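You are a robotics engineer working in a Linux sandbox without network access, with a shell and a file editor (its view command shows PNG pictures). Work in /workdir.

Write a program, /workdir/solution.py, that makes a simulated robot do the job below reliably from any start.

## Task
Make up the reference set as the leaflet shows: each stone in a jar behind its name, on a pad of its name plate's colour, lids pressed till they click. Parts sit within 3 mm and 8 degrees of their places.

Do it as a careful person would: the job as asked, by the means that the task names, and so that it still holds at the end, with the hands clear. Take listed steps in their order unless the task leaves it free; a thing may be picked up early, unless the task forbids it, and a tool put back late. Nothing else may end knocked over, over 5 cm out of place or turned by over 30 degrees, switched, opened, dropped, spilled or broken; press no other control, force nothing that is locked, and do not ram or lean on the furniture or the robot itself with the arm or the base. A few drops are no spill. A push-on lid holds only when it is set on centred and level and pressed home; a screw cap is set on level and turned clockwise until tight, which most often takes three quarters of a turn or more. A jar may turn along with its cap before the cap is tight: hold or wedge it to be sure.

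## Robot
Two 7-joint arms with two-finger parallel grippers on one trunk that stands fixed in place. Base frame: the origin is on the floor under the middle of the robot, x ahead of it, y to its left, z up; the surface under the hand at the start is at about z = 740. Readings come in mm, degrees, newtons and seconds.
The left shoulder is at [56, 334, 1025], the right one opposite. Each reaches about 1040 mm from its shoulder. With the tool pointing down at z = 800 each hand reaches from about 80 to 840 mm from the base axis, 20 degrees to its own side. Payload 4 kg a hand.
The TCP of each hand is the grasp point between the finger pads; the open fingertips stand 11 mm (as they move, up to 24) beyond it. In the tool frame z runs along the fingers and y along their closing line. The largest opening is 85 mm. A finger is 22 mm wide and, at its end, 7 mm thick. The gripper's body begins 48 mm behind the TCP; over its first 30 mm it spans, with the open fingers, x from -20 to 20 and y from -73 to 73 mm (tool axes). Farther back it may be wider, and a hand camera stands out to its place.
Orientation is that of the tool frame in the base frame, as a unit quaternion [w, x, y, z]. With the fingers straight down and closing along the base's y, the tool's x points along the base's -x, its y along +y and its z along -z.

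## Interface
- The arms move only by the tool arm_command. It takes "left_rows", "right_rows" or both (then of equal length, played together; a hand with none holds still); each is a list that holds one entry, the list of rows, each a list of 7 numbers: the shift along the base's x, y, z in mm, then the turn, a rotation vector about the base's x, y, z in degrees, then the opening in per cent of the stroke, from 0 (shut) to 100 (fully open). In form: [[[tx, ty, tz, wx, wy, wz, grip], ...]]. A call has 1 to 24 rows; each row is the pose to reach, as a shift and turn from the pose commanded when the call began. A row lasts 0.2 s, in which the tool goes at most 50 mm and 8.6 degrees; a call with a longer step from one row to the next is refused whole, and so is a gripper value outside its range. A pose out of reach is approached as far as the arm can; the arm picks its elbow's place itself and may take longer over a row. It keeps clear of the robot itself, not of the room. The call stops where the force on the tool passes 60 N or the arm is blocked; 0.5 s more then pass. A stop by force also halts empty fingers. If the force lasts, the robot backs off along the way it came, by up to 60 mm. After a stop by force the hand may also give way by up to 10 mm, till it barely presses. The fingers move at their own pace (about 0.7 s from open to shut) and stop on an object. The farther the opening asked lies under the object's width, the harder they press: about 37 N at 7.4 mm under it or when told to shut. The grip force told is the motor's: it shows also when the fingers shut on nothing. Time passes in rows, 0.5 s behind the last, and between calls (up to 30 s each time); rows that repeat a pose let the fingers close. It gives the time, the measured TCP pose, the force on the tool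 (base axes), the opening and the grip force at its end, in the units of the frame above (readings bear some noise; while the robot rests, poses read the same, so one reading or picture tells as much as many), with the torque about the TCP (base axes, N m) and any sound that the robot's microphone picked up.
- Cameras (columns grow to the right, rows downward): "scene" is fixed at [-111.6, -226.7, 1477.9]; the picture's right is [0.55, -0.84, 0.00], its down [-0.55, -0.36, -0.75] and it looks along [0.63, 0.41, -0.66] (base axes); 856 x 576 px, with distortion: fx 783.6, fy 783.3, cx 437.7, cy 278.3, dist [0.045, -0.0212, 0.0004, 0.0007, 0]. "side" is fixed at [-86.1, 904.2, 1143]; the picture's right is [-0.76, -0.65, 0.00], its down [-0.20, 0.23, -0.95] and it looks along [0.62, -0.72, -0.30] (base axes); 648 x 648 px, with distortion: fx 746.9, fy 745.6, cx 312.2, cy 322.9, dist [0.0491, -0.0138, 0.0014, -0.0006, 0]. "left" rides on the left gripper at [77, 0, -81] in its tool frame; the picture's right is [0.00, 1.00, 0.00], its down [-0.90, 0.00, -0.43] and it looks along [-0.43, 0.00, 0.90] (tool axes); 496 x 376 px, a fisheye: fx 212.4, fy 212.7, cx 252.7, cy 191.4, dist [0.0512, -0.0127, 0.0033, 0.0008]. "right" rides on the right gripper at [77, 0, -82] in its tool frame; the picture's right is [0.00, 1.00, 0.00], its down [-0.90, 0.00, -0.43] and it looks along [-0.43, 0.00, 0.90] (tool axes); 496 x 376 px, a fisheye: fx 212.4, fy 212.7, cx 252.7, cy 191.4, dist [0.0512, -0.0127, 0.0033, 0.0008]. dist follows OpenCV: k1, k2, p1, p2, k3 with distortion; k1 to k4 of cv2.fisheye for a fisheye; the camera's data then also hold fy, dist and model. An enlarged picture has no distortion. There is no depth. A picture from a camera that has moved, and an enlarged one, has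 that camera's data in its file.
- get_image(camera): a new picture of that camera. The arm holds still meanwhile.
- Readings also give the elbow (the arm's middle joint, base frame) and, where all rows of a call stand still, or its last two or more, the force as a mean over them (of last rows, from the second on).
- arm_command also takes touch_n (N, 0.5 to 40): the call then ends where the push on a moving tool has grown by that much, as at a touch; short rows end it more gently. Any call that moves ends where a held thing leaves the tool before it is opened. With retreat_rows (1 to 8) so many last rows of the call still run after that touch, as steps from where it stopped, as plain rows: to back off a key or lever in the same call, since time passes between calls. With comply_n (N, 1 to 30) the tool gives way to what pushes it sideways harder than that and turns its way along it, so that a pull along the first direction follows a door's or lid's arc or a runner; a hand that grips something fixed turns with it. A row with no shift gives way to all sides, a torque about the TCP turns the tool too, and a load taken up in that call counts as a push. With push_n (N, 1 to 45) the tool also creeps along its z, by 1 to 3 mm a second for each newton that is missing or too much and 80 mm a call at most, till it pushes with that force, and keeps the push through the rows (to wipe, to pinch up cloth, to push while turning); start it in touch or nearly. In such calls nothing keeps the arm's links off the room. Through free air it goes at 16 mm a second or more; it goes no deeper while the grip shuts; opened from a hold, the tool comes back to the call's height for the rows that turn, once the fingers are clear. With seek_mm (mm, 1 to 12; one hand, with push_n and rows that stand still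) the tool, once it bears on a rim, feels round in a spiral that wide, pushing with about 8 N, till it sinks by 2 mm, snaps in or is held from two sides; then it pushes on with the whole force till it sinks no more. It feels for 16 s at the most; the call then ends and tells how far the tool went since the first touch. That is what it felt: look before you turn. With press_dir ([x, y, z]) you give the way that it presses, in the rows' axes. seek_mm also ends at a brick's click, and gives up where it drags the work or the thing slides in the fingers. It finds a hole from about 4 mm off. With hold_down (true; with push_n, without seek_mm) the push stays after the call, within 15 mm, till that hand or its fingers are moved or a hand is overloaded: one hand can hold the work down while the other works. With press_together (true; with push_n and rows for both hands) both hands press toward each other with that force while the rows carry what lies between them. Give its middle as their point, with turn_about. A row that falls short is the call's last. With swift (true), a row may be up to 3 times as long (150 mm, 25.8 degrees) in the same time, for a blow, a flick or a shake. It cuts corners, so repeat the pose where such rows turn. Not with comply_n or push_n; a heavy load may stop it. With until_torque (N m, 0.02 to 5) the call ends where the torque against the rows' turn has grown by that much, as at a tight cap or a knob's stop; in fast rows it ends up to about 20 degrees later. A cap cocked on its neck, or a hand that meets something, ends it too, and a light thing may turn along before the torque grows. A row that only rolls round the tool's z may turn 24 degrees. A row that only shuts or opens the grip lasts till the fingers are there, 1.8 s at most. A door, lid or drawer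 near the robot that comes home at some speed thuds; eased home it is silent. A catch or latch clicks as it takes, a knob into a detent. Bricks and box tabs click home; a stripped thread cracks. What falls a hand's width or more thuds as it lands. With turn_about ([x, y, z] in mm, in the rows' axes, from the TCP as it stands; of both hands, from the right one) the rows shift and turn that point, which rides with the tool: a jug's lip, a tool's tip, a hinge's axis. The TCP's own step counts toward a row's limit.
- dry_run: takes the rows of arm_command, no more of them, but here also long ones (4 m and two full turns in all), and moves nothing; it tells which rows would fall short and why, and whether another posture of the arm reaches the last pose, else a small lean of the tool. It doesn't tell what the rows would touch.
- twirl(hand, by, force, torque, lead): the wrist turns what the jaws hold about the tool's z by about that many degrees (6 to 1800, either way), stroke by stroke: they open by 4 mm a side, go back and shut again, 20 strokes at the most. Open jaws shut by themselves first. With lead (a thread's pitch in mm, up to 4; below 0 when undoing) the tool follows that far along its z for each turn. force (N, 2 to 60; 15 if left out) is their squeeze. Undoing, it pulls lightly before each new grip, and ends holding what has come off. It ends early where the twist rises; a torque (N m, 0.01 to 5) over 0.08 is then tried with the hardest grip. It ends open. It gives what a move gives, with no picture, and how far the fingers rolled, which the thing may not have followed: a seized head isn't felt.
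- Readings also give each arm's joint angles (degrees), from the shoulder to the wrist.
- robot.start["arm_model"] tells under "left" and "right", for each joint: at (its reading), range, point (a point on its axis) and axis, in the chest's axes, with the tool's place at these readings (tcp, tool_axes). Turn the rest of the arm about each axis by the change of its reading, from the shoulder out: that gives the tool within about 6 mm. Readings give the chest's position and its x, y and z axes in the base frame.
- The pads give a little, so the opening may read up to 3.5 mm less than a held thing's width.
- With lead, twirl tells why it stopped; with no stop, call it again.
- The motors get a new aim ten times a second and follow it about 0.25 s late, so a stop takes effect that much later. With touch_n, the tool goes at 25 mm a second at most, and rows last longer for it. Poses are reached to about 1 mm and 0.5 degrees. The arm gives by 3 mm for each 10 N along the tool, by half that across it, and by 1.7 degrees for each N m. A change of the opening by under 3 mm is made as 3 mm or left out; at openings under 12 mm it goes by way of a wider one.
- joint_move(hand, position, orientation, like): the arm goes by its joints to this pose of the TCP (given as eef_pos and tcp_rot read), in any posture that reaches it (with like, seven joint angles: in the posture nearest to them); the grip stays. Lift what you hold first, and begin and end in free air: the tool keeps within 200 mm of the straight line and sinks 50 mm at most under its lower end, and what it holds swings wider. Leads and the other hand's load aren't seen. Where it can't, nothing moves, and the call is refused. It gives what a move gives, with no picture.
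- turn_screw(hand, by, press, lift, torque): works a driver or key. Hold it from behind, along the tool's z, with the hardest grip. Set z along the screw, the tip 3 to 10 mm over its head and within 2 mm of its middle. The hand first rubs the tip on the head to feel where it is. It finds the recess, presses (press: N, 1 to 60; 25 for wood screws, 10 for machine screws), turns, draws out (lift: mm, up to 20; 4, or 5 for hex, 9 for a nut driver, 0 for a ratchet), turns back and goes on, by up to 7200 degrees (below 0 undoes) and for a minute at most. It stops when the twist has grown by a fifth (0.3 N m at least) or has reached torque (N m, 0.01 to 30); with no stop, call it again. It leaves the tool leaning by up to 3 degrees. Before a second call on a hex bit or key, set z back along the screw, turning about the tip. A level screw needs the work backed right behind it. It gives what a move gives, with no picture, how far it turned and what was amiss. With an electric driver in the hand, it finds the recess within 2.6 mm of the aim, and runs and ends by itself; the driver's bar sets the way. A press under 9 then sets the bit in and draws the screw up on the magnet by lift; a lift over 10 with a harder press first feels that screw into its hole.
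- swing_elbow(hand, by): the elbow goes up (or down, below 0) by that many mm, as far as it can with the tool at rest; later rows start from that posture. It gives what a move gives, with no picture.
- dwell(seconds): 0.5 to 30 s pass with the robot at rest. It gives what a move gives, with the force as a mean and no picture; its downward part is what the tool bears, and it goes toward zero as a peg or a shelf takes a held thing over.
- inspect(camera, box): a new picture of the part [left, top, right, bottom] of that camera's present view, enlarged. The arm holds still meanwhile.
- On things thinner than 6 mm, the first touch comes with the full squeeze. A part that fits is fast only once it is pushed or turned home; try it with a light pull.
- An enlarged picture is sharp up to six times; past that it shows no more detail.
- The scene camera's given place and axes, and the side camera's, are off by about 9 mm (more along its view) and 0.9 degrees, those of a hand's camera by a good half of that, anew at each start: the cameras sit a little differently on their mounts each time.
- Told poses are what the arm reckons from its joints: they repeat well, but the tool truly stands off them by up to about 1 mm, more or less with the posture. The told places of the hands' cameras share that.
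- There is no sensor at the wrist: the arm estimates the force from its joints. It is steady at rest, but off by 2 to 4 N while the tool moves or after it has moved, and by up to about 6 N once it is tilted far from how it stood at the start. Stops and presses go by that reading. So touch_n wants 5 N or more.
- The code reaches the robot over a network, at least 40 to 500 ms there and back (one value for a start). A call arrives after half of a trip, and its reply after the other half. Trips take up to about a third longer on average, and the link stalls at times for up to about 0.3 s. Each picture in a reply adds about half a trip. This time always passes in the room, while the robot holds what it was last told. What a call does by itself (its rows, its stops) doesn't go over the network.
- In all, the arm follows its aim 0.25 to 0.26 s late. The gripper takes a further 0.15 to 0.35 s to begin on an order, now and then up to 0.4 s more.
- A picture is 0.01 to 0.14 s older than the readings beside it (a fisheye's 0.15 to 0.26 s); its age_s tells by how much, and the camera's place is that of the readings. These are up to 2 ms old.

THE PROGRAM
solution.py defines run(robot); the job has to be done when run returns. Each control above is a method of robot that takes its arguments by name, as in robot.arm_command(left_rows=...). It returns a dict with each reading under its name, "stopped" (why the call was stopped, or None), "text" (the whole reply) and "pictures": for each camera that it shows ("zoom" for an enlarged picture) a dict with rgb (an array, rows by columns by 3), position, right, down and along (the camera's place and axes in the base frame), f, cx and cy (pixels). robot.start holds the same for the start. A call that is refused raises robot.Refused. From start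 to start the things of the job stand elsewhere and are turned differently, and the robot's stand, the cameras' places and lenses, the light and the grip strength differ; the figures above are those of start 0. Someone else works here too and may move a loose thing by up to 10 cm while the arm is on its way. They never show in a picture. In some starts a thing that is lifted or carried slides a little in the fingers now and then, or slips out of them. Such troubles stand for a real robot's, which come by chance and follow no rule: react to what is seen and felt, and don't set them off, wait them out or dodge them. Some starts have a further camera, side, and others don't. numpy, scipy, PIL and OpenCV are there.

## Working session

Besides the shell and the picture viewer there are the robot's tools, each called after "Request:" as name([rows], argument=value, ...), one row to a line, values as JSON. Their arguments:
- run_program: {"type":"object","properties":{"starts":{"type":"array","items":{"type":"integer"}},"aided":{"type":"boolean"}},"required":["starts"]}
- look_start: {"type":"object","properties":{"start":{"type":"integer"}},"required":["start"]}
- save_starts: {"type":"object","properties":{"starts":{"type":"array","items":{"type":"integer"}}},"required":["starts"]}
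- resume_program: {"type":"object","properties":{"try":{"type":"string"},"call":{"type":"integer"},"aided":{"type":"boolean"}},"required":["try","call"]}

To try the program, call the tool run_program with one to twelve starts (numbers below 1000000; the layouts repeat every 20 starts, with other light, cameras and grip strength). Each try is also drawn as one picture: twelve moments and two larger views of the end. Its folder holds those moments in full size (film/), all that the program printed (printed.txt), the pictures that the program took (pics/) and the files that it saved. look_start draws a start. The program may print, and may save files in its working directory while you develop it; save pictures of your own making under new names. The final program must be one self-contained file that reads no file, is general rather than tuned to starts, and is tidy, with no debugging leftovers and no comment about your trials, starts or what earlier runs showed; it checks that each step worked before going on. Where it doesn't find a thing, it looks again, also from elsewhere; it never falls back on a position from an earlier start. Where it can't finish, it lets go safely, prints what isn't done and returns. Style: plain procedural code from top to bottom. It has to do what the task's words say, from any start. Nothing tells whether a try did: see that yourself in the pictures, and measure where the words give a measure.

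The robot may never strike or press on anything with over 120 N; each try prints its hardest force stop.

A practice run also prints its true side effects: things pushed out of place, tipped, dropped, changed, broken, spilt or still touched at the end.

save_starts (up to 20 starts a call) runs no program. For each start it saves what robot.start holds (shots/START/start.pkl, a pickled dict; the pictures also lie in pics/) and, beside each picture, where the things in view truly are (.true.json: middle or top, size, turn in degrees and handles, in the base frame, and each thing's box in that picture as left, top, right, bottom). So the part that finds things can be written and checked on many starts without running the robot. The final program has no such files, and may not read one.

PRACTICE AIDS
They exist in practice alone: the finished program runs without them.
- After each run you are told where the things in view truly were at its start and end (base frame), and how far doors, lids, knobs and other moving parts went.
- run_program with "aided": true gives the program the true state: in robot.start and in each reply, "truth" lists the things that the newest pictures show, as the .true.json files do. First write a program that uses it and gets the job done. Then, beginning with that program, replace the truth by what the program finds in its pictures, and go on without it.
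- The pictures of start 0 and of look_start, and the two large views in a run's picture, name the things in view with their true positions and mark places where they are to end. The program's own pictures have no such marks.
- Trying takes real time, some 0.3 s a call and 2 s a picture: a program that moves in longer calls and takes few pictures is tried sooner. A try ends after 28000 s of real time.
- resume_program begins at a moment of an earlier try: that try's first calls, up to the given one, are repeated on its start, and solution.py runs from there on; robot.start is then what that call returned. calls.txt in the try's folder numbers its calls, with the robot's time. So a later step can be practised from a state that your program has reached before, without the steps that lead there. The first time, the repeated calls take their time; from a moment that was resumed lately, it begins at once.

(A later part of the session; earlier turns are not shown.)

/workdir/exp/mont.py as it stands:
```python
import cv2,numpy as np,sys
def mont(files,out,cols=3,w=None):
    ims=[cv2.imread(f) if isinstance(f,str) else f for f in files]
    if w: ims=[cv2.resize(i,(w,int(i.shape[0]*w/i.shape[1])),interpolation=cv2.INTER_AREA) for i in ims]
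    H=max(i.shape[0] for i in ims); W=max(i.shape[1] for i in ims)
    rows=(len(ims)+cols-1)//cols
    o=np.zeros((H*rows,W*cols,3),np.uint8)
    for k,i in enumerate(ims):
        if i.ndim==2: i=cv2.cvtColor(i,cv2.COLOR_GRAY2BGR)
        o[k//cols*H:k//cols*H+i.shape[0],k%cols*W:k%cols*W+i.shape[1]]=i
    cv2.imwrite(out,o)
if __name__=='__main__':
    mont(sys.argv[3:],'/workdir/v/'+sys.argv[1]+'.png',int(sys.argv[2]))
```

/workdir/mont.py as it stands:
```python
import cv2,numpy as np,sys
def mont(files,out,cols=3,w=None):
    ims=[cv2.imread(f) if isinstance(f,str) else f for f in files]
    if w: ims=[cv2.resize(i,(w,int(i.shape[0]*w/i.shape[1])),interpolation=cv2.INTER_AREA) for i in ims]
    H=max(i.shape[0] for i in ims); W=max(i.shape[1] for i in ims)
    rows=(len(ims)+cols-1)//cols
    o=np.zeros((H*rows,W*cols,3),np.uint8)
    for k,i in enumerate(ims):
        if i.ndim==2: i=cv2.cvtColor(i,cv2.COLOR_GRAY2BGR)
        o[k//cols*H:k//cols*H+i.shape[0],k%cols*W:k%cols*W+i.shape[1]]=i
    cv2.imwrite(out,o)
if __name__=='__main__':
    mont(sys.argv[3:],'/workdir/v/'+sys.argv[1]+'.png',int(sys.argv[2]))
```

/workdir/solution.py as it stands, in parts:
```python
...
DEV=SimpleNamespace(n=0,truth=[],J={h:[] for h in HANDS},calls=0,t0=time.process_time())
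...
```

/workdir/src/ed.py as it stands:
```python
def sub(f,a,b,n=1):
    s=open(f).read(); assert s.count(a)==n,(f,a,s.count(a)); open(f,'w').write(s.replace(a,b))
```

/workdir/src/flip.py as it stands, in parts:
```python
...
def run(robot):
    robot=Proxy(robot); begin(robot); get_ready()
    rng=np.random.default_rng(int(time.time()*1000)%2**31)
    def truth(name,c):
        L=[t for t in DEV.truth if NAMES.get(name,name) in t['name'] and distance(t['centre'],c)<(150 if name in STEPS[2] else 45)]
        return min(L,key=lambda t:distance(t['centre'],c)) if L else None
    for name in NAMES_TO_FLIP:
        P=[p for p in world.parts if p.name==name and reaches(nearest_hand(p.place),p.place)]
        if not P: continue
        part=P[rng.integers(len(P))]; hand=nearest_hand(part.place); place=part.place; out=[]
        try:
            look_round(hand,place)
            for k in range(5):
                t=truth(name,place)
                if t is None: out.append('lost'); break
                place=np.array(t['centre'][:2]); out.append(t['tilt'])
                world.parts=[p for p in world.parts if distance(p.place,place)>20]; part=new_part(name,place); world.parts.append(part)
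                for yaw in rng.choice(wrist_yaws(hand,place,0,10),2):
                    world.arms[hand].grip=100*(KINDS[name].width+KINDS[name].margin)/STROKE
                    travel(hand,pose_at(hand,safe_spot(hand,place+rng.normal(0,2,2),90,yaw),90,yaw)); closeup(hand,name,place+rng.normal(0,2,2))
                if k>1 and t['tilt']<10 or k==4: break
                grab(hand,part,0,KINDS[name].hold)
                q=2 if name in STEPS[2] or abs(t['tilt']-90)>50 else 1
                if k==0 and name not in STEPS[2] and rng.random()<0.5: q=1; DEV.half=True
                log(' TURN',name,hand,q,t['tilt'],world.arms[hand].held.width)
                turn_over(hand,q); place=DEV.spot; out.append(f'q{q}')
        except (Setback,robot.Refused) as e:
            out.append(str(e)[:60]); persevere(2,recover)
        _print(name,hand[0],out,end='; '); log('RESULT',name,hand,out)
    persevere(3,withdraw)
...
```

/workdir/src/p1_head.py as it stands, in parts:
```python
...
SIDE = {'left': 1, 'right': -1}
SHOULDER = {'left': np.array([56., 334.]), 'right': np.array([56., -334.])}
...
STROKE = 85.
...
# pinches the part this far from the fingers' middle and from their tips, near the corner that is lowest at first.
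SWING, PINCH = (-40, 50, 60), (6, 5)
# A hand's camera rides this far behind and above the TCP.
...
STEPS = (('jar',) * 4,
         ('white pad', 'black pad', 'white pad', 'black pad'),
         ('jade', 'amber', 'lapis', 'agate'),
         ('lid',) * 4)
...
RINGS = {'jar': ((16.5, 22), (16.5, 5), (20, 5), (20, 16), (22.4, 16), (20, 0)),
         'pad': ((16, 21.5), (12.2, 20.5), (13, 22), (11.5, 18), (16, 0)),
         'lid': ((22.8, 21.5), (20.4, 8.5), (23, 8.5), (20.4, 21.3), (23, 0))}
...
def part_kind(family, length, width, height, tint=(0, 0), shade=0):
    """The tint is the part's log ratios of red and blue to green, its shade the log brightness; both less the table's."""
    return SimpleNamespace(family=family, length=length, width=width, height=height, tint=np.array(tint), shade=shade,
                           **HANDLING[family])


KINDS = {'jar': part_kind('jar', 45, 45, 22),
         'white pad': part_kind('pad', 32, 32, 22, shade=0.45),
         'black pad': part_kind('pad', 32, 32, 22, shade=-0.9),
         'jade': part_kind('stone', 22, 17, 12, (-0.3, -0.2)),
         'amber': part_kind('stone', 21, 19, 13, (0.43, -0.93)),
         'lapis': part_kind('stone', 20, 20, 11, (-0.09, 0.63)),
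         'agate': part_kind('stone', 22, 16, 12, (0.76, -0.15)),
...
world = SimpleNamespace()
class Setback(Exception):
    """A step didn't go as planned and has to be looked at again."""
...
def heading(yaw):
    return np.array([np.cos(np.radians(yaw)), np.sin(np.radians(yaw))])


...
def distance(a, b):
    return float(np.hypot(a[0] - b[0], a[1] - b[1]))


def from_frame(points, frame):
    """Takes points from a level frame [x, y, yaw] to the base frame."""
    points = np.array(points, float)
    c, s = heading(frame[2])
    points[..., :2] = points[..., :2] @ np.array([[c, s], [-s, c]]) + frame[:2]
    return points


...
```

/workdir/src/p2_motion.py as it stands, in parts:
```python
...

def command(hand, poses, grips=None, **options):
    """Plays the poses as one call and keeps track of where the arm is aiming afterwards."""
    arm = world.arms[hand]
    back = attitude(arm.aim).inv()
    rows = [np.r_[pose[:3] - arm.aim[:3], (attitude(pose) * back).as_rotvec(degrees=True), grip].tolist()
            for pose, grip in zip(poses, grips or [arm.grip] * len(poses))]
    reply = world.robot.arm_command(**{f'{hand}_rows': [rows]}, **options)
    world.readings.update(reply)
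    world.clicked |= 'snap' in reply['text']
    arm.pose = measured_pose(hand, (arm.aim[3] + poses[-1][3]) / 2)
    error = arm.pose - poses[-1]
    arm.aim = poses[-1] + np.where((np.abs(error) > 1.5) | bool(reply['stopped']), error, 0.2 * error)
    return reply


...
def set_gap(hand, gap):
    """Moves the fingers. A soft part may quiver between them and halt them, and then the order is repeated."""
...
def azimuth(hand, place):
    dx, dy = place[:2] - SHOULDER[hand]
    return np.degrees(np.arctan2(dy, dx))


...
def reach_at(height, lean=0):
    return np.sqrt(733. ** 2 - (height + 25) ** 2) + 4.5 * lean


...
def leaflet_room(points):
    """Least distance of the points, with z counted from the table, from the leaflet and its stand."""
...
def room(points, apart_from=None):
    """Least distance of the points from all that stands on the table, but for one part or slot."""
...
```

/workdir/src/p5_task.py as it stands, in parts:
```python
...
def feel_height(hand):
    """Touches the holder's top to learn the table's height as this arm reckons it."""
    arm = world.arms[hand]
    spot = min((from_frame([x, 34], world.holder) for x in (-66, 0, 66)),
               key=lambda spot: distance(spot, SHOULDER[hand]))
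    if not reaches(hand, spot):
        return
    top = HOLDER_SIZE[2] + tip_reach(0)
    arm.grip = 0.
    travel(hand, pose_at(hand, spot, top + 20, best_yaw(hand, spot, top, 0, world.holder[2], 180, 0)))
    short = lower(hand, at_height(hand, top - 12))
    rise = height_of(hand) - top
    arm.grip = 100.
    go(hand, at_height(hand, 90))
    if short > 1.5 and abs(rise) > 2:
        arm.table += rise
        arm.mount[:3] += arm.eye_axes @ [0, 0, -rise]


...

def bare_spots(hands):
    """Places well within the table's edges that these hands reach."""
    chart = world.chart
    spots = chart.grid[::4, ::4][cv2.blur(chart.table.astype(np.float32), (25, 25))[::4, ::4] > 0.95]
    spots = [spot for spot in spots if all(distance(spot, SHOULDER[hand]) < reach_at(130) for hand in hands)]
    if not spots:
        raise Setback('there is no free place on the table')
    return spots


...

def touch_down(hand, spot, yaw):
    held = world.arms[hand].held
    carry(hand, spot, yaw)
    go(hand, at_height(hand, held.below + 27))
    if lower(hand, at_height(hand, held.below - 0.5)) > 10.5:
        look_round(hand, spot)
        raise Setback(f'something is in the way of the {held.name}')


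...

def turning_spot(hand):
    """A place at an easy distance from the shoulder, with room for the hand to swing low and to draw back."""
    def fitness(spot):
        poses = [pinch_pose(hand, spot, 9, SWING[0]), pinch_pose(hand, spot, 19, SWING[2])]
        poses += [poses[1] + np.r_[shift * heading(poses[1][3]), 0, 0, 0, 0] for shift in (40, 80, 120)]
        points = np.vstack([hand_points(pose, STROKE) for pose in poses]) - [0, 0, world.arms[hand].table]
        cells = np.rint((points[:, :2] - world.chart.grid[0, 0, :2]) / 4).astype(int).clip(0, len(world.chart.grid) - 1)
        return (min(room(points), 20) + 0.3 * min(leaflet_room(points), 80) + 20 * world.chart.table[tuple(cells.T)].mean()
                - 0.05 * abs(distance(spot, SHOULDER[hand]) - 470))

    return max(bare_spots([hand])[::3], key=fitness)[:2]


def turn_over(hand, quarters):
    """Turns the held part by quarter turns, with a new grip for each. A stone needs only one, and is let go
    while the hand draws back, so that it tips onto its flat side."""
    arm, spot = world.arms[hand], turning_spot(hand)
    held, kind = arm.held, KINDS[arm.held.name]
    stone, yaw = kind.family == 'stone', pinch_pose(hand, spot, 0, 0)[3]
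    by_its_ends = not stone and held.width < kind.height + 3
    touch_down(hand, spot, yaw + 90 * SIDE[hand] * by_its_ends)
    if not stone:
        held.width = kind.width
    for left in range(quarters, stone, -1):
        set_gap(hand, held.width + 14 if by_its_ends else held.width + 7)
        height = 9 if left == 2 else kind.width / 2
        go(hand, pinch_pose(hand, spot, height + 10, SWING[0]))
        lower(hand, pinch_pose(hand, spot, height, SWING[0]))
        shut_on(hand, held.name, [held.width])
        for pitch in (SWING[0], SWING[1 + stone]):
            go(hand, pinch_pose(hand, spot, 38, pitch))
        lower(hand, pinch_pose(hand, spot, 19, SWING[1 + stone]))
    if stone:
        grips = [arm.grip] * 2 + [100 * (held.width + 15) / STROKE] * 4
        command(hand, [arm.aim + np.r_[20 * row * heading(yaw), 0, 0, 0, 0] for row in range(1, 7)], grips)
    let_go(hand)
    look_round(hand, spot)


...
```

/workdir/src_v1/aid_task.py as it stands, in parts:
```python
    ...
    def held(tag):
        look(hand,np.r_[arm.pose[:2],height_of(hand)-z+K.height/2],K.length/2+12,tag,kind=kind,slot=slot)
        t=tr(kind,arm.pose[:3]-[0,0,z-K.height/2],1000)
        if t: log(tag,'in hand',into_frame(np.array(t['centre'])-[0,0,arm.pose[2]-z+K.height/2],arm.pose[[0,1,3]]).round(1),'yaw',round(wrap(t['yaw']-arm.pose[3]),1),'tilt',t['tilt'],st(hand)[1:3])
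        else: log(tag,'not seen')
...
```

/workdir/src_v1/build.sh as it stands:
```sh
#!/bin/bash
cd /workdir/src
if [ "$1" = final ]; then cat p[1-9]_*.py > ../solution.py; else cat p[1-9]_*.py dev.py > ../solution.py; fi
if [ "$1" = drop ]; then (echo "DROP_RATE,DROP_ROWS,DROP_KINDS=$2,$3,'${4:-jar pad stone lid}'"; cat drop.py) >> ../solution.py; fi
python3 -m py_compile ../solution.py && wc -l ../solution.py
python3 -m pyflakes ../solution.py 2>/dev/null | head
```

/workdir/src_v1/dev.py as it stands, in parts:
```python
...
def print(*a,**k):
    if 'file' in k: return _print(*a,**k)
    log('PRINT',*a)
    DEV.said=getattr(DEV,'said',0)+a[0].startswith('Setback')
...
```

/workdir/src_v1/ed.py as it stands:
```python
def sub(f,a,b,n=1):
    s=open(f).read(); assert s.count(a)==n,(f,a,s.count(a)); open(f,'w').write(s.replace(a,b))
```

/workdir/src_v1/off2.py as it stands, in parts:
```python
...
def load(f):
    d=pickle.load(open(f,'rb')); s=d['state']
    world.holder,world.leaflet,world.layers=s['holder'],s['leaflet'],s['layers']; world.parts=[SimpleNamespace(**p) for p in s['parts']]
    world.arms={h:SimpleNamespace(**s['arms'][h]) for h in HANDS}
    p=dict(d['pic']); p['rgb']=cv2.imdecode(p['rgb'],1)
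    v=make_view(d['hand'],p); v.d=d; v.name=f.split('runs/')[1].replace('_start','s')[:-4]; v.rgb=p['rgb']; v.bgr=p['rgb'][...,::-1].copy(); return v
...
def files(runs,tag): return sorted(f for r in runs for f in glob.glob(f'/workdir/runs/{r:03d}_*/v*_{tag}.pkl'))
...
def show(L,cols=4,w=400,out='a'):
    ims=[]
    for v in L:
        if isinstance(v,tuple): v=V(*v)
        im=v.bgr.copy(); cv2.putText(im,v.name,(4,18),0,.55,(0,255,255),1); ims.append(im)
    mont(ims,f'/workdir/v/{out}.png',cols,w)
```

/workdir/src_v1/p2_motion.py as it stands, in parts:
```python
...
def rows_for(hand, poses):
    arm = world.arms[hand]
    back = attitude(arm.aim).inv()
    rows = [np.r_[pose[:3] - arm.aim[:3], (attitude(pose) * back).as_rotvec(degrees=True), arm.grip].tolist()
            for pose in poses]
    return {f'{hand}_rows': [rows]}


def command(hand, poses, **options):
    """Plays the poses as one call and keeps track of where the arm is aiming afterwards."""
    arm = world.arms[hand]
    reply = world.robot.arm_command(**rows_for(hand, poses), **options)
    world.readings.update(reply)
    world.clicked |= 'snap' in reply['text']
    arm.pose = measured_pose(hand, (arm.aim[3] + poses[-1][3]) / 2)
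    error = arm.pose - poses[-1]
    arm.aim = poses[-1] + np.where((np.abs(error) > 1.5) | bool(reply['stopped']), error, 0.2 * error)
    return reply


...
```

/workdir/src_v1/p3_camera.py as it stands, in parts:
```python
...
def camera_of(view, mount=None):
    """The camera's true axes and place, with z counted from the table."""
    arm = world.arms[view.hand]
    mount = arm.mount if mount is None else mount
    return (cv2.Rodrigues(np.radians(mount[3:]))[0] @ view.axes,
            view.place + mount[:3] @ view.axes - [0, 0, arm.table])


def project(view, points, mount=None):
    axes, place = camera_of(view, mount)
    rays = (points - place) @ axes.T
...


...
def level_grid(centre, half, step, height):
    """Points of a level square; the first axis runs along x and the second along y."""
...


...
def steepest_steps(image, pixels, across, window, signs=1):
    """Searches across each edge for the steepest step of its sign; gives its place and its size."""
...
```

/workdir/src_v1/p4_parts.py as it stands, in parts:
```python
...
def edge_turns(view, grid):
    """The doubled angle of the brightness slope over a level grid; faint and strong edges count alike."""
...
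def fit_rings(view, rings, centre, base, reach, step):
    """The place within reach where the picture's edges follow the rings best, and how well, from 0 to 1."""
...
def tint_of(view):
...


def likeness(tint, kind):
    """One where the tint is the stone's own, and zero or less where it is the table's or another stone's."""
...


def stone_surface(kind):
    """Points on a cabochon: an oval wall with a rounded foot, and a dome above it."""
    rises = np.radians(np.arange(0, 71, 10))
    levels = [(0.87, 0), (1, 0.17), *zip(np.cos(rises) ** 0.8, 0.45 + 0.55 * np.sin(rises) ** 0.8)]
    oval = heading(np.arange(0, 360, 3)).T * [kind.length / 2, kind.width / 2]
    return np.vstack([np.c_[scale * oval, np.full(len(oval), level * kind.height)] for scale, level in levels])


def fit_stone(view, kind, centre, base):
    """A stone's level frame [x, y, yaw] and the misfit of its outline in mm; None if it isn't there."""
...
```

View /workdir/v/a.png

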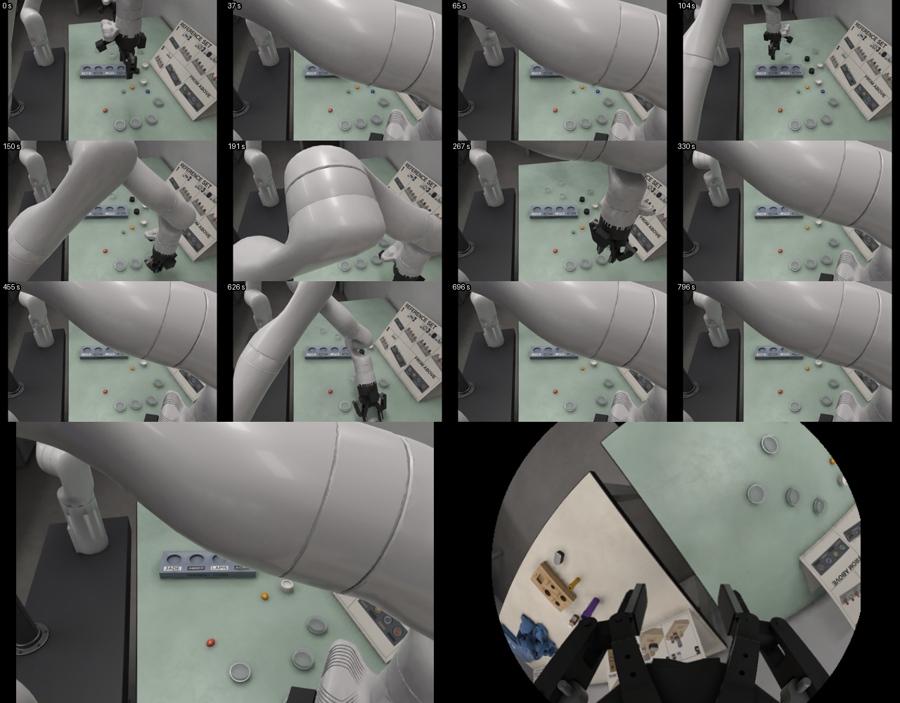

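```bash
cd /workdir/src; python3 - <<'E'
from ed import sub
import re
s=open('p5_task.py').read()
a=s.index('def bare_spots(hands):'); b=s.index('def touch_down(')
s=s[:a]+'''def spots_for(hands):
    """Places well within the table's edges that these hands reach, and a map of all such places on the table."""
    inland = cv2.blur(world.chart.table.astype(np.float32), (25, 25)) > 0.95
    spots = [spot for spot in world.chart.grid[::4, ::4][inland[::4, ::4]]
             if all(distance(spot, SHOULDER[hand]) < reach_at(130) for hand in hands)]
    if not spots:
        raise Setback('there is no free place on the table')
    return np.array(spots)


def free_spot(near, hands):
    """The nearest place on the table with room all round that these hands reach."""
    return min(spots_for(hands), key=lambda spot: distance(spot, near) - 20 * min(room(spot[None]), 60)
               - 20 * min(leaflet_room(spot[None]), 120))[:2]


'''.replace(", and a map of all such places on the table","")+s[b:]
a=s.index('def turning_spot(hand):'); b=s.index('def turn_over(')
s=s[:a]+'''def turning_spot(hand):
    """A place before the shoulder with a clear lane across it, for the hand to swing low and draw back in."""
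    spots = spots_for([hand])

    def fitness(spot):
        lane = spot + np.outer(np.arange(-150, 151, 30), [*heading(azimuth(hand, spot) + 90 * SIDE[hand]), 0])
        return (min(room(lane), 70) + min(leaflet_room(lane), 100) - np.linalg.norm(spots - lane[-1], axis=1).min()
                - 0.15 * distance(spot, SHOULDER[hand] + [450, 0]))

    return max(spots, key=fitness)[:2]


'''+s[b:]
open('p5_task.py','w').write(s)
sub('p5_task.py','''        grips = [arm.grip] * 2 + [100 * (held.width + 15) / STROKE] * 4
        command(hand, [arm.aim + np.r_[20 * row * heading(yaw), 0, 0, 0, 0] for row in range(1, 7)], grips)
''','''        arm.grip = 100.
        command(hand, [arm.aim + np.r_[shift * heading(yaw), 0, 0, 0, 0] for shift in (42, 84, 126)])
''')
sub('p5_task.py','''by_its_ends = not stone and held.width < kind.height + 3''','''by_its_ends = held.width < kind.height + 3''')
sub('p5_task.py','''    if not stone:
        held.width = kind.width
    for left in range(quarters, stone, -1):
        set_gap(hand, held.width + 14 if by_its_ends else held.width + 7)
''','''    held.width = max(held.width, kind.width)
    for left in range(quarters, stone, -1):
        set_gap(hand, kind.length + (kind.margin if by_its_ends else 7))
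''')
sub('p2_motion.py','''def command(hand, poses, grips=None, **options):''','''def command(hand, poses, **options):''')
sub('p2_motion.py','''as_rotvec(degrees=True), grip].tolist()
            for pose, grip in zip(poses, grips or [arm.grip] * len(poses))]''','''as_rotvec(degrees=True), arm.grip].tolist()
            for pose in poses]''')
sub('p1_head.py','(-40, 50, 60)','(-40, 50, 63)')
sub('flip.py',"place=DEV.spot; out.append(f'q{q}')","place=DEV.spot+(70*heading(azimuth(hand,DEV.spot)+90*SIDE[hand]) if name in STEPS[2] else 0); t=truth(name,place); out.append(f'q{q}'+(f'@{distance(t[\"centre\"],DEV.spot):.0f}' if t else ''))")
sub('flip.py',"for k in range(5):","for k in range(7):")
sub('flip.py',"if k>1 and t['tilt']<10 or k==4: break","if k>(3 if name in STEPS[2] else 1) and t['tilt']<10 or k==6 or t['centre'][2]<740: break")
E
./build.sh; (echo "NAMES_TO_FLIP=['jade','amber','agate','lapis','lid','white pad','black pad','jar']"; cat flip.py) >> ../solution.py
```

```text
1479 ../solution.py
```

Request:
run_program(starts=[57,58,59,60], aided=true)

```text
start 57: the program ran to its end; ended at 1006 s after 527 calls; force stops 0; side effects: none; picture: runs/029_start57/film.png
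truly, at the start (base frame, mm): jar holder middle [465.0, 115.0, 752.0], turned 179.0 degrees; gem jar middle [558.0, 253.0, 751.0], turned -84.0 degrees; jar pad middle [659.0, 235.0, 751.0], turned 152.0 degrees; jade stone middle [609.0, 28.0, 746.0], turned -119.0 degrees; gem jar middle [533.0, 371.0, 751.0], turned -63.0 degrees; jar pad middle [654.0, 291.0, 751.0], turned -99.0 degrees; amber stone middle [510.0, -7.0, 746.0], turned -95.0 degrees; gem jar middle [658.0, 358.0, 751.0], turned -135.0 degrees; jar pad middle [651.0, 86.0, 751.0], turned -102.0 degrees; lapis stone middle [577.0, -46.0, 745.0], turned 47.0 degrees; gem jar middle [660.0, 489.0, 751.0], turned -58.0 degrees; jar pad middle [639.0, 146.0, 751.0], turned -109.0 degrees; agate stone middle [489.0, 29.0, 746.0], turned -5.0 degrees; jar lid middle [421.0, -82.0, 752.0], turned -120.0 degrees; jar lid middle [562.0, -151.0, 752.0], turned -65.0 degrees; jar lid middle [652.0, -76.0, 752.0], turned -108.0 degrees
truly, at the end (base frame, mm): 
jade l [0, 'q2@54', 158, 'q2@43', 117, 'q2@26', 158, 'q2@54', 158, 'q2@8', 158, 'q2@86', 0]; amber r [0, 'q2@74', 157, 'q2@46', 158, 'q2@84', 0, 'q2@54', 156, 'the right hand was stopped: stopped in row 22 (right hand): ']; agate l [0, 'the fingers did not get a steady hold of the agate']; lapis r [0, 'q2@54', 176]; lid r [0, 'q2', 'lost']; white pad l ['lost']; black pad l ['lost']; jar l ['lost'];

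start 58: the program ran to its end; ended at 1481 s after 696 calls; force stops 0; side effects: none; picture: runs/029_start58/film.png
truly, at the start (base frame, mm): jar holder middle [450.0, 80.0, 752.0], turned 84.0 degrees; gem jar middle [591.0, 212.0, 751.0], turned -95.0 degrees; jar pad middle [585.0, 127.0, 751.0], turned -86.0 degrees; jade stone middle [475.0, -116.0, 746.0], turned -139.0 degrees; gem jar middle [537.0, 295.0, 751.0], turned -113.0 degrees; jar pad middle [665.0, 155.0, 751.0], turned 91.0 degrees; amber stone middle [516.0, -98.0, 746.0], turned -93.0 degrees; gem jar middle [660.0, 278.0, 751.0], turned -81.0 degrees; jar pad middle [583.0, -88.0, 751.0], turned -97.0 degrees; lapis stone middle [687.0, -98.0, 745.0], turned -45.0 degrees; gem jar middle [713.0, 381.0, 751.0], turned -127.0 degrees; jar pad middle [688.0, 67.0, 751.0], turned -146.0 degrees; agate stone middle [529.0, -205.0, 746.0], turned -63.0 degrees; jar lid middle [544.0, -287.0, 752.0], turned -91.0 degrees; jar lid middle [616.0, -271.0, 752.0], turned -76.0 degrees; jar lid middle [748.0, -180.0, 752.0], turned -75.0 degrees
truly, at the end (base frame, mm): 
jade r [0, 'q2@97', 158, 'q2@73', 158, 'q2@36', 158, 'q2@66', 0]; amber r [0, 'q2@44', 157, 'q2@58', 156, 'q2@69', 0, 'q2@94', 0]; agate r [0, 'q2@65', 0, 'q2@59', 156, 'q2@50', 115, 'the fingers did not get a steady hold of the agate']; lapis r [0, 'q2@89', 0, 'q2@66', 180, 'q2@59', 0, 'q2@50', 180, 'q2@55', 0]; lid r [0, 'q1@7', 90, 'the fingers did not get a steady hold of the lid']; white pad r [0, 'q2', 'lost']; black pad l ['lost']; jar l ['lost'];

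start 59: the program ran to its end; ended at 1032 s after 538 calls; force stops 0; side effects: none; picture: runs/029_start59/film.png
truly, at the start (base frame, mm): jar holder middle [510.0, 141.0, 752.0], turned -88.0 degrees; gem jar middle [481.0, 334.0, 751.0], turned -100.0 degrees; jar pad middle [626.0, 171.0, 751.0], turned -107.0 degrees; jade stone middle [418.0, -58.0, 746.0], turned -113.0 degrees; gem jar middle [378.0, 382.0, 751.0], turned -53.0 degrees; jar pad middle [628.0, 257.0, 751.0], turned -106.0 degrees; amber stone middle [585.0, -89.0, 746.0], turned -95.0 degrees; gem jar middle [621.0, 329.0, 751.0], turned -84.0 degrees; jar pad middle [640.0, 54.0, 751.0], turned -9.0 degrees; lapis stone middle [549.0, -39.0, 745.0], turned -7.0 degrees; gem jar middle [557.0, 401.0, 751.0], turned -96.0 degrees; jar pad middle [628.0, 109.0, 751.0], turned -80.0 degrees; agate stone middle [496.0, -127.0, 746.0], turned -58.0 degrees; jar lid middle [381.0, -148.0, 752.0], turned -60.0 degrees; jar lid middle [471.0, -198.0, 752.0], turned -143.0 degrees; jar lid middle [649.0, -178.0, 752.0], turned -107.0 degrees
truly, at the end (base frame, mm): 
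jade r [0, 'q2@119', 158, 'q2@79', 0, 'q2@47', 158, 'q2@14', 158, 'q2@7', 158, 'q2@35', 158]; amber r [0, 'q2@69', 156, 'q2@11', 157, 'q2@9', 157, 'q2@38', 156, 'q2@65', 0]; agate r [0, 'the fingers did not get a steady hold of the agate']; lapis r [0, 'q2@12', 176]; lid r [0, 'q2', 'lost']; white pad l ['lost']; black pad l ['lost']; jar l ['lost'];

start 60: the program ran to its end; ended at 2001 s after 873 calls; force stops 0; side effects: none; picture: runs/029_start60/film.png
truly, at the start (base frame, mm): jar holder middle [422.0, 216.0, 752.0], turned -122.0 degrees; gem jar middle [441.0, 442.0, 751.0], turned -95.0 degrees; jar pad middle [577.0, 219.0, 751.0], turned 5.0 degrees; jade stone middle [525.0, -60.0, 746.0], turned -58.0 degrees; gem jar middle [470.0, 544.0, 751.0], turned -93.0 degrees; jar pad middle [615.0, 357.0, 751.0], turned -90.0 degrees; amber stone middle [584.0, 145.0, 746.0], turned 90.0 degrees; gem jar middle [514.0, 413.0, 751.0], turned -88.0 degrees; jar pad middle [640.0, 138.0, 751.0], turned -22.0 degrees; lapis stone middle [430.0, 38.0, 745.0], turned -47.0 degrees; gem jar middle [577.0, 540.0, 751.0], turned -103.0 degrees; jar pad middle [573.0, 298.0, 751.0], turned -121.0 degrees; agate stone middle [470.0, -31.0, 746.0], turned 6.0 degrees; jar lid middle [400.0, -41.0, 752.0], turned -128.0 degrees; jar lid middle [680.0, -113.0, 752.0], turned -65.0 degrees; jar lid middle [588.0, -79.0, 752.0], turned -84.0 degrees
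truly, at the end (base frame, mm): jar holder middle [423.0, 215.0, 752.0], turned -122.0 degrees; gem jar middle [441.0, 442.0, 751.0], turned -95.0 degrees; jar pad middle [577.0, 219.0, 751.0], turned 5.0 degrees; jade stone middle [384.0, -286.0, 746.0], turned 14.0 degrees; gem jar middle [470.0, 544.0, 751.0], turned -93.0 degrees; jar pad middle [540.0, 487.0, 751.0], turned 51.0 degrees; amber stone middle [288.0, 324.0, 746.0], turned -72.0 degrees; gem jar middle [514.0, 413.0, 751.0], turned -88.0 degrees; jar pad middle [317.0, 423.0, 751.0], turned 30.0 degrees; lapis stone middle [330.0, 210.0, 727.0], turned -140.0 degrees; gem jar middle [538.0, 645.0, 751.0], turned -48.0 degrees; jar pad middle [573.0, 298.0, 751.0], turned -121.0 degrees; agate stone middle [552.0, -247.0, 747.0], turned -56.0 degrees; jar lid middle [400.0, -41.0, 752.0], turned -128.0 degrees; jar lid middle [266.0, -237.0, 763.0], turned 25.0 degrees; jar lid middle [588.0, -79.0, 752.0], turned -84.0 degrees
jade r [0, 'q2@56', 162, 'q2@37', 0, 'q2@15', 158, 'q2@73', 0]; amber l [0, 'q2@65', 158, 'q2@29', 157, 'q2@32', 156, 'q2@78', 158, 'q2@63', 0]; agate r [0, 'q2@62', 156, 'q2@42', 156, 'q2@30', 156, 'q2@23', 156, 'q2@100', 156, 'q2@42', 115]; lapis l [0, 'q2@77', 176]; lid r [0, 'q1@4', 90, 'the fingers did not get a steady hold of the lid']; white pad l [0, 'q1@1', 90, 'q1@1', 0]; black pad l [0, 'q2@1', 180, 'the fingers did not get a steady hold of the black pad']; jar l [0, 'q1@45', 0, 'the fingers did not get a steady hold of the jar'];
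```

```bash
cd /workdir/runs; for f in 029_start57 029_start58 029_start59 029_start60; do grep -B5 -E "RESULT.*(steady|stopped)" $f/log.txt | grep -v -E "look_round|truth|TILTED" | sed 's/^[0-9.]* //; s/ F\[[^]]*\]//; s/RESULT \([a-z ]*\) \[.*/RESULT \1/' | cut -c1-140; done; grep -h "stopped in row 22" 029_start57/log.txt | cut -c1-400 | head -2
```

```text
#399    GO FAILED right [ 364.  -264.   803.5  -77.2    0.     0. ] [ 363.9  -263.9   803.2   -76.93   -0.18    0.14] [3.6, 27.1, -11.2, 130
#399  recover ('right', array([ 363.9 , -263.9 ,  803.2 ,  -76.93,   -0.18,    0.14]), 'amber')
#405 RESULT amber right
--
#425    lower short 0.1 h26.0 gap 17.6/0.7
#428    lower short -0.6 h26.9 gap 29.6/0.1
#431  recover ('left', array([349.9 , 384.2 , 767.  , 100.79, -39.87,   0.23]), 'agate')
#437 RESULT agate left
#440    lower short 0.2 h27.7 gap 28.8/0.1
#443  recover ('right', array([ 344.2 , -145.5 ,  767.8 ,  -58.37,  -39.83,   -0.12]), 'agate')
#449 RESULT agate right
--
#640    lower short -0.2 h28.6 gap 60.8/0.1
#643  recover ('right', array([ 626.2 , -331.2 ,  769.1 , -109.95,   -0.09,   -0.07]), None)
#647 RESULT lid right
#439    lower short -0.6 h26.9 gap 28.3/0.0
#440    stopped stopped in row 3 (right hand): the held thing left the tool; the commanded pose is now the measured one
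#443  recover ('right', array([ 586.8 , -240.4 ,  767.3 ,  -80.84,  -39.92,    0.21]), 'agate')
#449 RESULT agate right
#670    lower short 0.5 h29.3 gap 60.0/0.0
#673  recover ('right', array([ 266.5, -235.5,  769.7, -209.8,    0. ,    0. ]), None)
#678 joint move right [-24.8, 20.2, -7.0, 84.7, 2.5, 75.4, 163.6] None
#681 RESULT lid right
--
#798    lower short 0.2 h32.6 gap 46.5/0.1
#801    stopped stopped in row 1 (left hand): the held thing left the tool; the commanded pose is now the measured one
#803  recover ('left', array([540.  , 486.9 , 772.3 , 100.23,  -0.32,  -0.03]), None)
#807 RESULT black pad left
--
#862    lower short -0.6 h38.8 gap 52.8/0.1
#865  recover ('left', array([511.7 , 674.9 , 778.8 , 127.28, -40.16,   0.07]), 'jar')
#871 RESULT jar left
764.1 #399    stopped stopped in row 22 (right hand): the held thing left the tool; the commanded pose is now the measured one
769.1 #399    GO FAILED right [ 364.  -264.   803.5  -77.2    0.     0. ] [ 363.9  -263.9   803.2   -76.93   -0.18    0.14] [3.6, 27.1, -11.2, 130.1, 13.1, 23.6, 77.5] ["right joints allow a turn about the tool's z of: [340.0, -160.0]", 'stopped in row 22 (right hand): the held thing left the tool; the commanded pose is now the measured one']
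```

```bash
cd /workdir/src; cat > t20.py <<'E'
from off2 import *
import re,collections
R=collections.defaultdict(list); side=[]
for f in files((28,29),'closeup'):
    v=load(f); c=v.d['centre']; rad=v.d['radius']
    T=[t for t in v.d['truth'] if distance(t['centre'],c)<12 and t['centre'][2]>740]
    if not T: continue
    t=T[0]; nm=t['name']; name='jar' if nm=='gem jar' else 'lid' if 'lid' in nm else 'white pad' if 'pad' in nm else nm.split()[0]
    kind=KINDS[name]; cls='up' if t['tilt']<10 else 'inv' if t['tilt']>140 else 'side'
    if kind.family=='stone':
        fr,e=fit_stone(v,kind,c,0); R[name,cls].append((e,distance(fr,t['centre']) if fr is not None else 99))
    else:
        sc=[]
        for n in ([kind.family] if kind.family=='pad' else ['jar','lid']):
            sc+=[fit_rings(v,RINGS[n],c,0,9,.3)[1],fit_rings(v,[(r,KINDS[name].height-h) for r,h in RINGS[n]],c,0,9,.3)[1]]
        R[kind.family,cls].append(sc)
        if cls=='side': side.append((v,name,c))
for k in sorted(R):
    A=np.array(R[k])
    if k[0] in STEPS[2]: print(k,len(A),'err',np.percentile(A[:,0],[0,10,50,90,100]),'pos',np.percentile(A[:,1],[50,100]))
    else: print(k,' '.join(str(a).replace('0.','.') for a in A[:8]))
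L=[]
for v,name,c in side:
    kind=KINDS[name]; grid=level_grid(c,kind.width/2+2,.5,kind.width*.7); T=edge_turns(v,grid).sum((0,1)); ax=np.degrees(np.arctan2(T[1],T[0]))/2
    p=project(v,np.array([[*(c[:2]+s*20*heading(ax)),kind.width*.7] for s in(-1,1)])).astype(int); cv2.line(v.bgr,tuple(p[0].tolist()),tuple(p[1].tolist()),(0,0,255),2); L.append(v)
show(L[:12],6,220)
E
python3 t20.py; grep -h -E "measure v" ../runs/02[26]_*/log.txt | python3 -c "
import sys,re,numpy as np
s=[float(re.search(r'score (\S+)',l)[1]) for l in sys.stdin]; s=np.array([x for x in s if x<0.22]); print('normal stone errs',len(s),np.percentile(s,[50,90,99,100]))"
```

```text
('agate', 'inv') 14 err [0.07 0.14 0.21 0.31 0.34] pos [1.92 2.69]
('agate', 'side') 8 err [0.25 0.26 0.3  0.35 0.36] pos [1.84 3.07]
('agate', 'up') 16 err [0.06 0.07 0.08 0.1  0.11] pos [0.67 1.68]
('amber', 'inv') 28 err [0.08 0.11 0.23 0.34 0.38] pos [2.72 3.32]
('amber', 'up') 28 err [0.04 0.05 0.07 0.08 0.1 ] pos [0.77 1.46]
('jade', 'inv') 36 err [0.09 0.11 0.21 0.31 0.42] pos [2.39 3.66]
('jade', 'side') 4 err [0.27 0.29 0.34 0.38 0.39] pos [3.5  3.78]
('jade', 'up') 28 err [0.06 0.07 0.08 0.1  0.11] pos [0.5  1.54]
('jar', 'side') [.05 .05 .05 .05] [.05 .05 .04 .05]
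('jar', 'up') [.35 .2  .18 .25] [.38 .2  .17 .23] [.41 .23 .19 .25] [.37 .22 .19 .24] [.36 .24 .2  .29] [.4  .23 .21 .33] [.38 .22 .2  .27] [.36 .22 .2  .25]
('lapis', 'inv') 6 err [0.28 0.28 0.29 0.31 0.32] pos [1.9  2.53]
('lapis', 'up') 20 err [0.11 0.12 0.13 0.14 0.17] pos [0.47 1.48]
('lid', 'inv') [.19 .28 .22 .37] [.22 .25 .25 .38] [.21 .24 .23 .39] [.19 .22 .21 .4 ]
('lid', 'side') [.08 .08 .08 .08] [.07 .08 .08 .08] [.07 .06 .06 .06] [.07 .06 .06 .06] [.07 .09 .09 .09] [.06 .06 .06 .07]
('lid', 'up') [.17 .19 .48 .25] [.21 .2  .51 .23] [.21 .19 .46 .24] [.19 .2  .48 .22] [.16 .17 .44 .23] [.18 .19 .52 .23] [.17 .19 .52 .21] [.18 .18 .5  .22]
('pad', 'inv') [.15 .17] [.15 .18] [.15 .15] [.15 .18]
('pad', 'side') [.12 .12] [.1  .09]
('pad', 'up') [.51 .24] [.52 .24] [.51 .23] [.53 .22] [.48 .22] [.51 .23] [.52 .2 ] [.48 .24]
normal stone errs 139 [0.07   0.13   0.1924 0.2   ]
```

View /workdir/v/a.png

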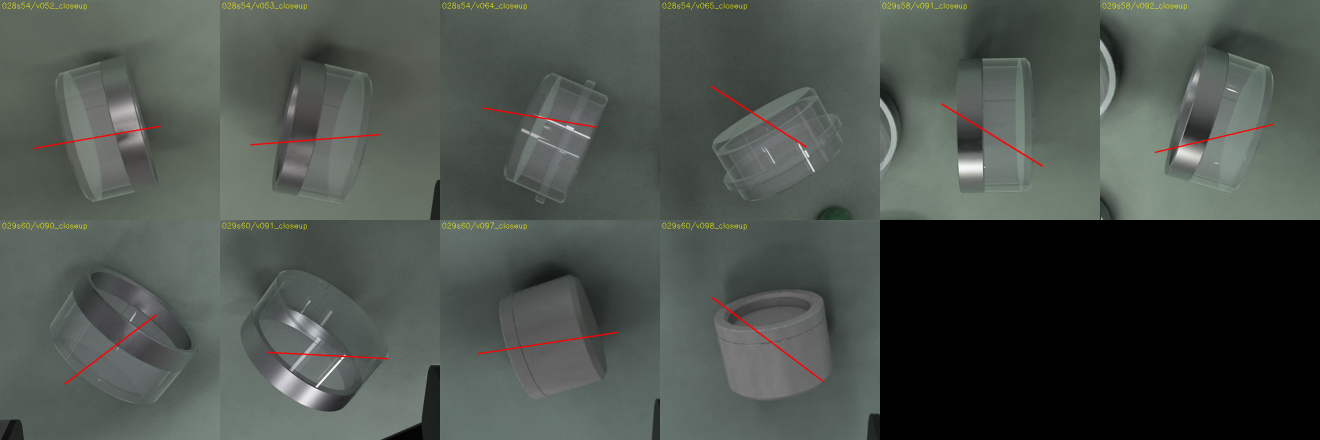

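```bash
cd /workdir/src; cat > t21.py <<'E'
from off2 import *
import re,collections
S=collections.defaultdict(list)
for f in files((28,29),'closeup')+files((22,),'examine'):
    d=pickle.load(open(f,'rb')); c=d['centre']
    T=[t for t in d['truth'] if distance(t['centre'],c)<12 and t['centre'][2]>740 and 'stone' in t['name']]
    if T: S[T[0]['name'].split()[0],'up' if T[0]['tilt']<10 else 'inv'].append((f,tuple(T[0]['centre'])))
if __name__=='__main__':
    for name in STEPS[2]:
        kind=KINDS[name]; vs=[load(f) for f,_ in S[name,'up'][::4]][:9]; A=[(dict(world.arms)) for v in vs]
        fs=[f for f,_ in S[name,'up'][::4]][:9]
        def err(L,W,H):
            k=SimpleNamespace(**{**vars(kind),'length':L,'width':W,'height':H}); out=[]
            for f in fs: v=load(f); out.append(fit_stone(v,k,v.d['centre'],0)[1])
            return np.mean(out)
        L,W,H=kind.length,kind.width,kind.height; r=L==W
        print(name,'base',round(err(L,W,H),3),'size',[round(err(L+d,W+d,H),3) for d in(-.8,-.4,.4)],'len',[round(err(L+d,W,H),3) for d in(-.5,.5,1)],'h',[round(err(L,W,H+d),3) for d in(-2,-1,1,2)])
E
python3 t21.py; grep -h "seated v" ../runs/02[46]_*/log.txt | grep -v None | python3 -c "
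import sys,re,numpy as np
s=[float(re.search(r'score (\S+)',l)[1]) for l in sys.stdin]; s=np.array([x for x in s if x<0.22]); print('seated stone errs',len(s),np.sort(s)[-12:])"
```

```text
jade base 0.081 size [np.float64(0.184), np.float64(0.141), np.float64(0.078)] len [np.float64(0.167), np.float64(0.093), np.float64(0.228)] h [np.float64(0.186), np.float64(0.132), np.float64(0.042), np.float64(0.069)]
amber base 0.076 size [np.float64(0.204), np.float64(0.123), np.float64(0.131)] len [np.float64(0.119), np.float64(0.167), np.float64(0.288)] h [np.float64(0.154), np.float64(0.1), np.float64(0.094), np.float64(0.123)]
lapis base 0.138 size [np.float64(0.207), np.float64(0.193), np.float64(0.087)] len [np.float64(0.148), np.float64(0.068), np.float64(0.104)] h [np.float64(0.267), np.float64(0.205), np.float64(0.08), np.float64(0.049)]
agate base 0.083 size [np.float64(0.183), np.float64(0.142), np.float64(0.08)] len [np.float64(0.185), np.float64(0.07), np.float64(0.179)] h [np.float64(0.206), np.float64(0.142), np.float64(0.035), np.float64(0.064)]
seated stone errs 22 [0.03 0.03 0.03 0.04 0.04 0.05 0.05 0.05 0.06 0.06 0.07 0.07]
```

```bash
cd /workdir/src; cat > t22.py <<'E'
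from t21 import *
import off2
from scipy.optimize import least_squares as ls
ways=heading(np.arange(0,360,4))
def surface(L,W,H,foot,w0,w1,p):
    rises=np.radians(np.arange(0,71,10)); levels=[(foot,0),(1,w0),*zip(np.cos(rises)**p,w1+(1-w1)*np.sin(rises)**p)]
    oval=heading(np.arange(0,360,3)).T*[L/2,W/2]
    return np.vstack([np.c_[s*oval,np.full(len(oval),l*H)] for s,l in levels])
for name in STEPS[2]:
    kind=KINDS[name]; obs=[]
    for f,_ in S[name,'up'][::3][:12]:
        v=load(f); c=v.d['centre']; fr,e=fit_stone(v,kind,c,0)
        like=likeness(tint_of(v),kind).astype(np.float32); axes,eye=camera_of(v); scale=v.focal/((np.r_[c[:2],0]-eye)@v.axes[2])
        px=project(v,from_frame(stone_surface(kind),fr)); edge,_=steepest_steps(-like*np.exp(v.light),px[(px@ways).argmax(0)],ways.T,.8*scale)
        obs.append((axes,eye,v.middle,v.focal,scale,(edge*ways.T).sum(1),fr))
    def res(x):
        s=surface(*x[:3],.87,.17,.45,.8); out=[]
        for k,(axes,eye,mid,foc,scale,ext,fr) in enumerate(obs):
            r=(from_frame(s,fr+x[3+3*k:6+3*k])-eye)@axes.T; out.append((((mid+foc*r[:,:2]/r[:,2:])@ways).max(0)-ext)/scale)
        return np.concatenate(out)
    x0=np.r_[kind.length,kind.width,kind.height,np.zeros(3*len(obs))]; fit=ls(res,x0,loss='cauchy',f_scale=.1,diff_step=None,max_nfev=12)
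    print(name,x0[:3],fit.x[:3],np.abs(res(x0)).mean().round(3),np.abs(fit.fun).mean().round(3))
E
python3 t22.py; python3 -c "
import json,glob
for t in json.load(open(sorted(glob.glob('/workdir/shots/0/pics/*scene*.true.json'))[0])):
    if isinstance(t,dict) and 'stone' in t.get('name',''): print(t['name'],t.get('size'))"
```

```text
jade [22. 17. 12.] [21.96 16.97 13.26] 0.107 0.039
amber [21. 19. 13.] [20.68 18.7  14.23] 0.086 0.069
lapis [20. 20. 11.] [19.98 19.99 12.87] 0.17 0.043
agate [22. 16. 12.] [21.93 15.92 13.43] 0.106 0.031
```

```bash
cd /workdir/src; python3 - <<'E'
from ed import sub
sub('p4_parts.py',"levels = [(0.87, 0), (1, 0.17), *zip(np.cos(rises) ** 0.8, 0.45 + 0.55 * np.sin(rises) ** 0.8)]","levels = [(0.87, 0), (1, 0.19), *zip(np.cos(rises) ** 0.8, 0.5 + 0.62 * np.sin(rises) ** 0.8)]")
sub('p1_head.py',"part_kind('stone', 21, 19, 13,","part_kind('stone', 20.8, 18.8, 12.7,")
sub('p1_head.py',"part_kind('stone', 20, 20, 11,","part_kind('stone', 20, 20, 11.4,")
E
cat > t23.py <<'E'
from t21 import *
for k in sorted(S):
    G=collections.defaultdict(list)
    for f,c in S[k]: v=load(f); G[f.split('/')[-2],c].append(fit_stone(v,KINDS[k[0]],v.d['centre'],0)[1])
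    a=np.concatenate(list(G.values())); m=np.array([max(g) for g in G.values() if len(g)>1])
    print(k,len(a),np.percentile(a,[0,10,50,90,100]),'pair max',np.sort(m)[:4] if k[1]=='inv' else '')
E=collections.defaultdict(list)
for f in files((22,26),'see_seated'):
    d=pickle.load(open(f,'rb')); c=d['centre']
    T=[t for t in d['truth'] if distance(t['centre'],c)<3 and 'stone' in t['name']]
    if T and 43<c[2]<45 and d['radius']<30:
        v=load(f); n=T[0]['name'].split()[0]; E[n].append([fit_stone(v,KINDS[n],c,b)[1] for b in(36.5,37,37.5,38)])
for n in E: print(n,len(E[n]),np.median(E[n],0),np.max(E[n],0))
E
python3 t23.py
```

```text
('agate', 'inv') 22 [0.1  0.17 0.24 0.32 0.41] pair max [0.17 0.22 0.23 0.23]
('agate', 'up') 39 [0.02 0.03 0.04 0.05 0.07] pair max 
('amber', 'inv') 28 [0.1  0.12 0.23 0.33 0.36] pair max [0.15 0.17 0.21 0.22]
('amber', 'up') 47 [0.04 0.04 0.06 0.08 0.09] pair max 
('jade', 'inv') 40 [0.12 0.16 0.2  0.31 0.41] pair max [0.16 0.17 0.18 0.19]
('jade', 'up') 49 [0.03 0.04 0.05 0.06 0.07] pair max 
('lapis', 'inv') 6 [0.2  0.2  0.21 0.23 0.24] pair max [0.21 0.22 0.24]
('lapis', 'up') 31 [0.03 0.04 0.04 0.06 0.08] pair max 
jade 13 [0.03 0.04 0.05 0.07] [0.06 0.07 0.09 0.1 ]
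amber 14 [0.08 0.06 0.05 0.04] [0.09 0.07 0.06 0.05]
lapis 13 [0.04 0.03 0.02 0.03] [0.05 0.04 0.04 0.05]
agate 13 [0.05 0.04 0.03 0.02] [0.08 0.06 0.05 0.03]
```

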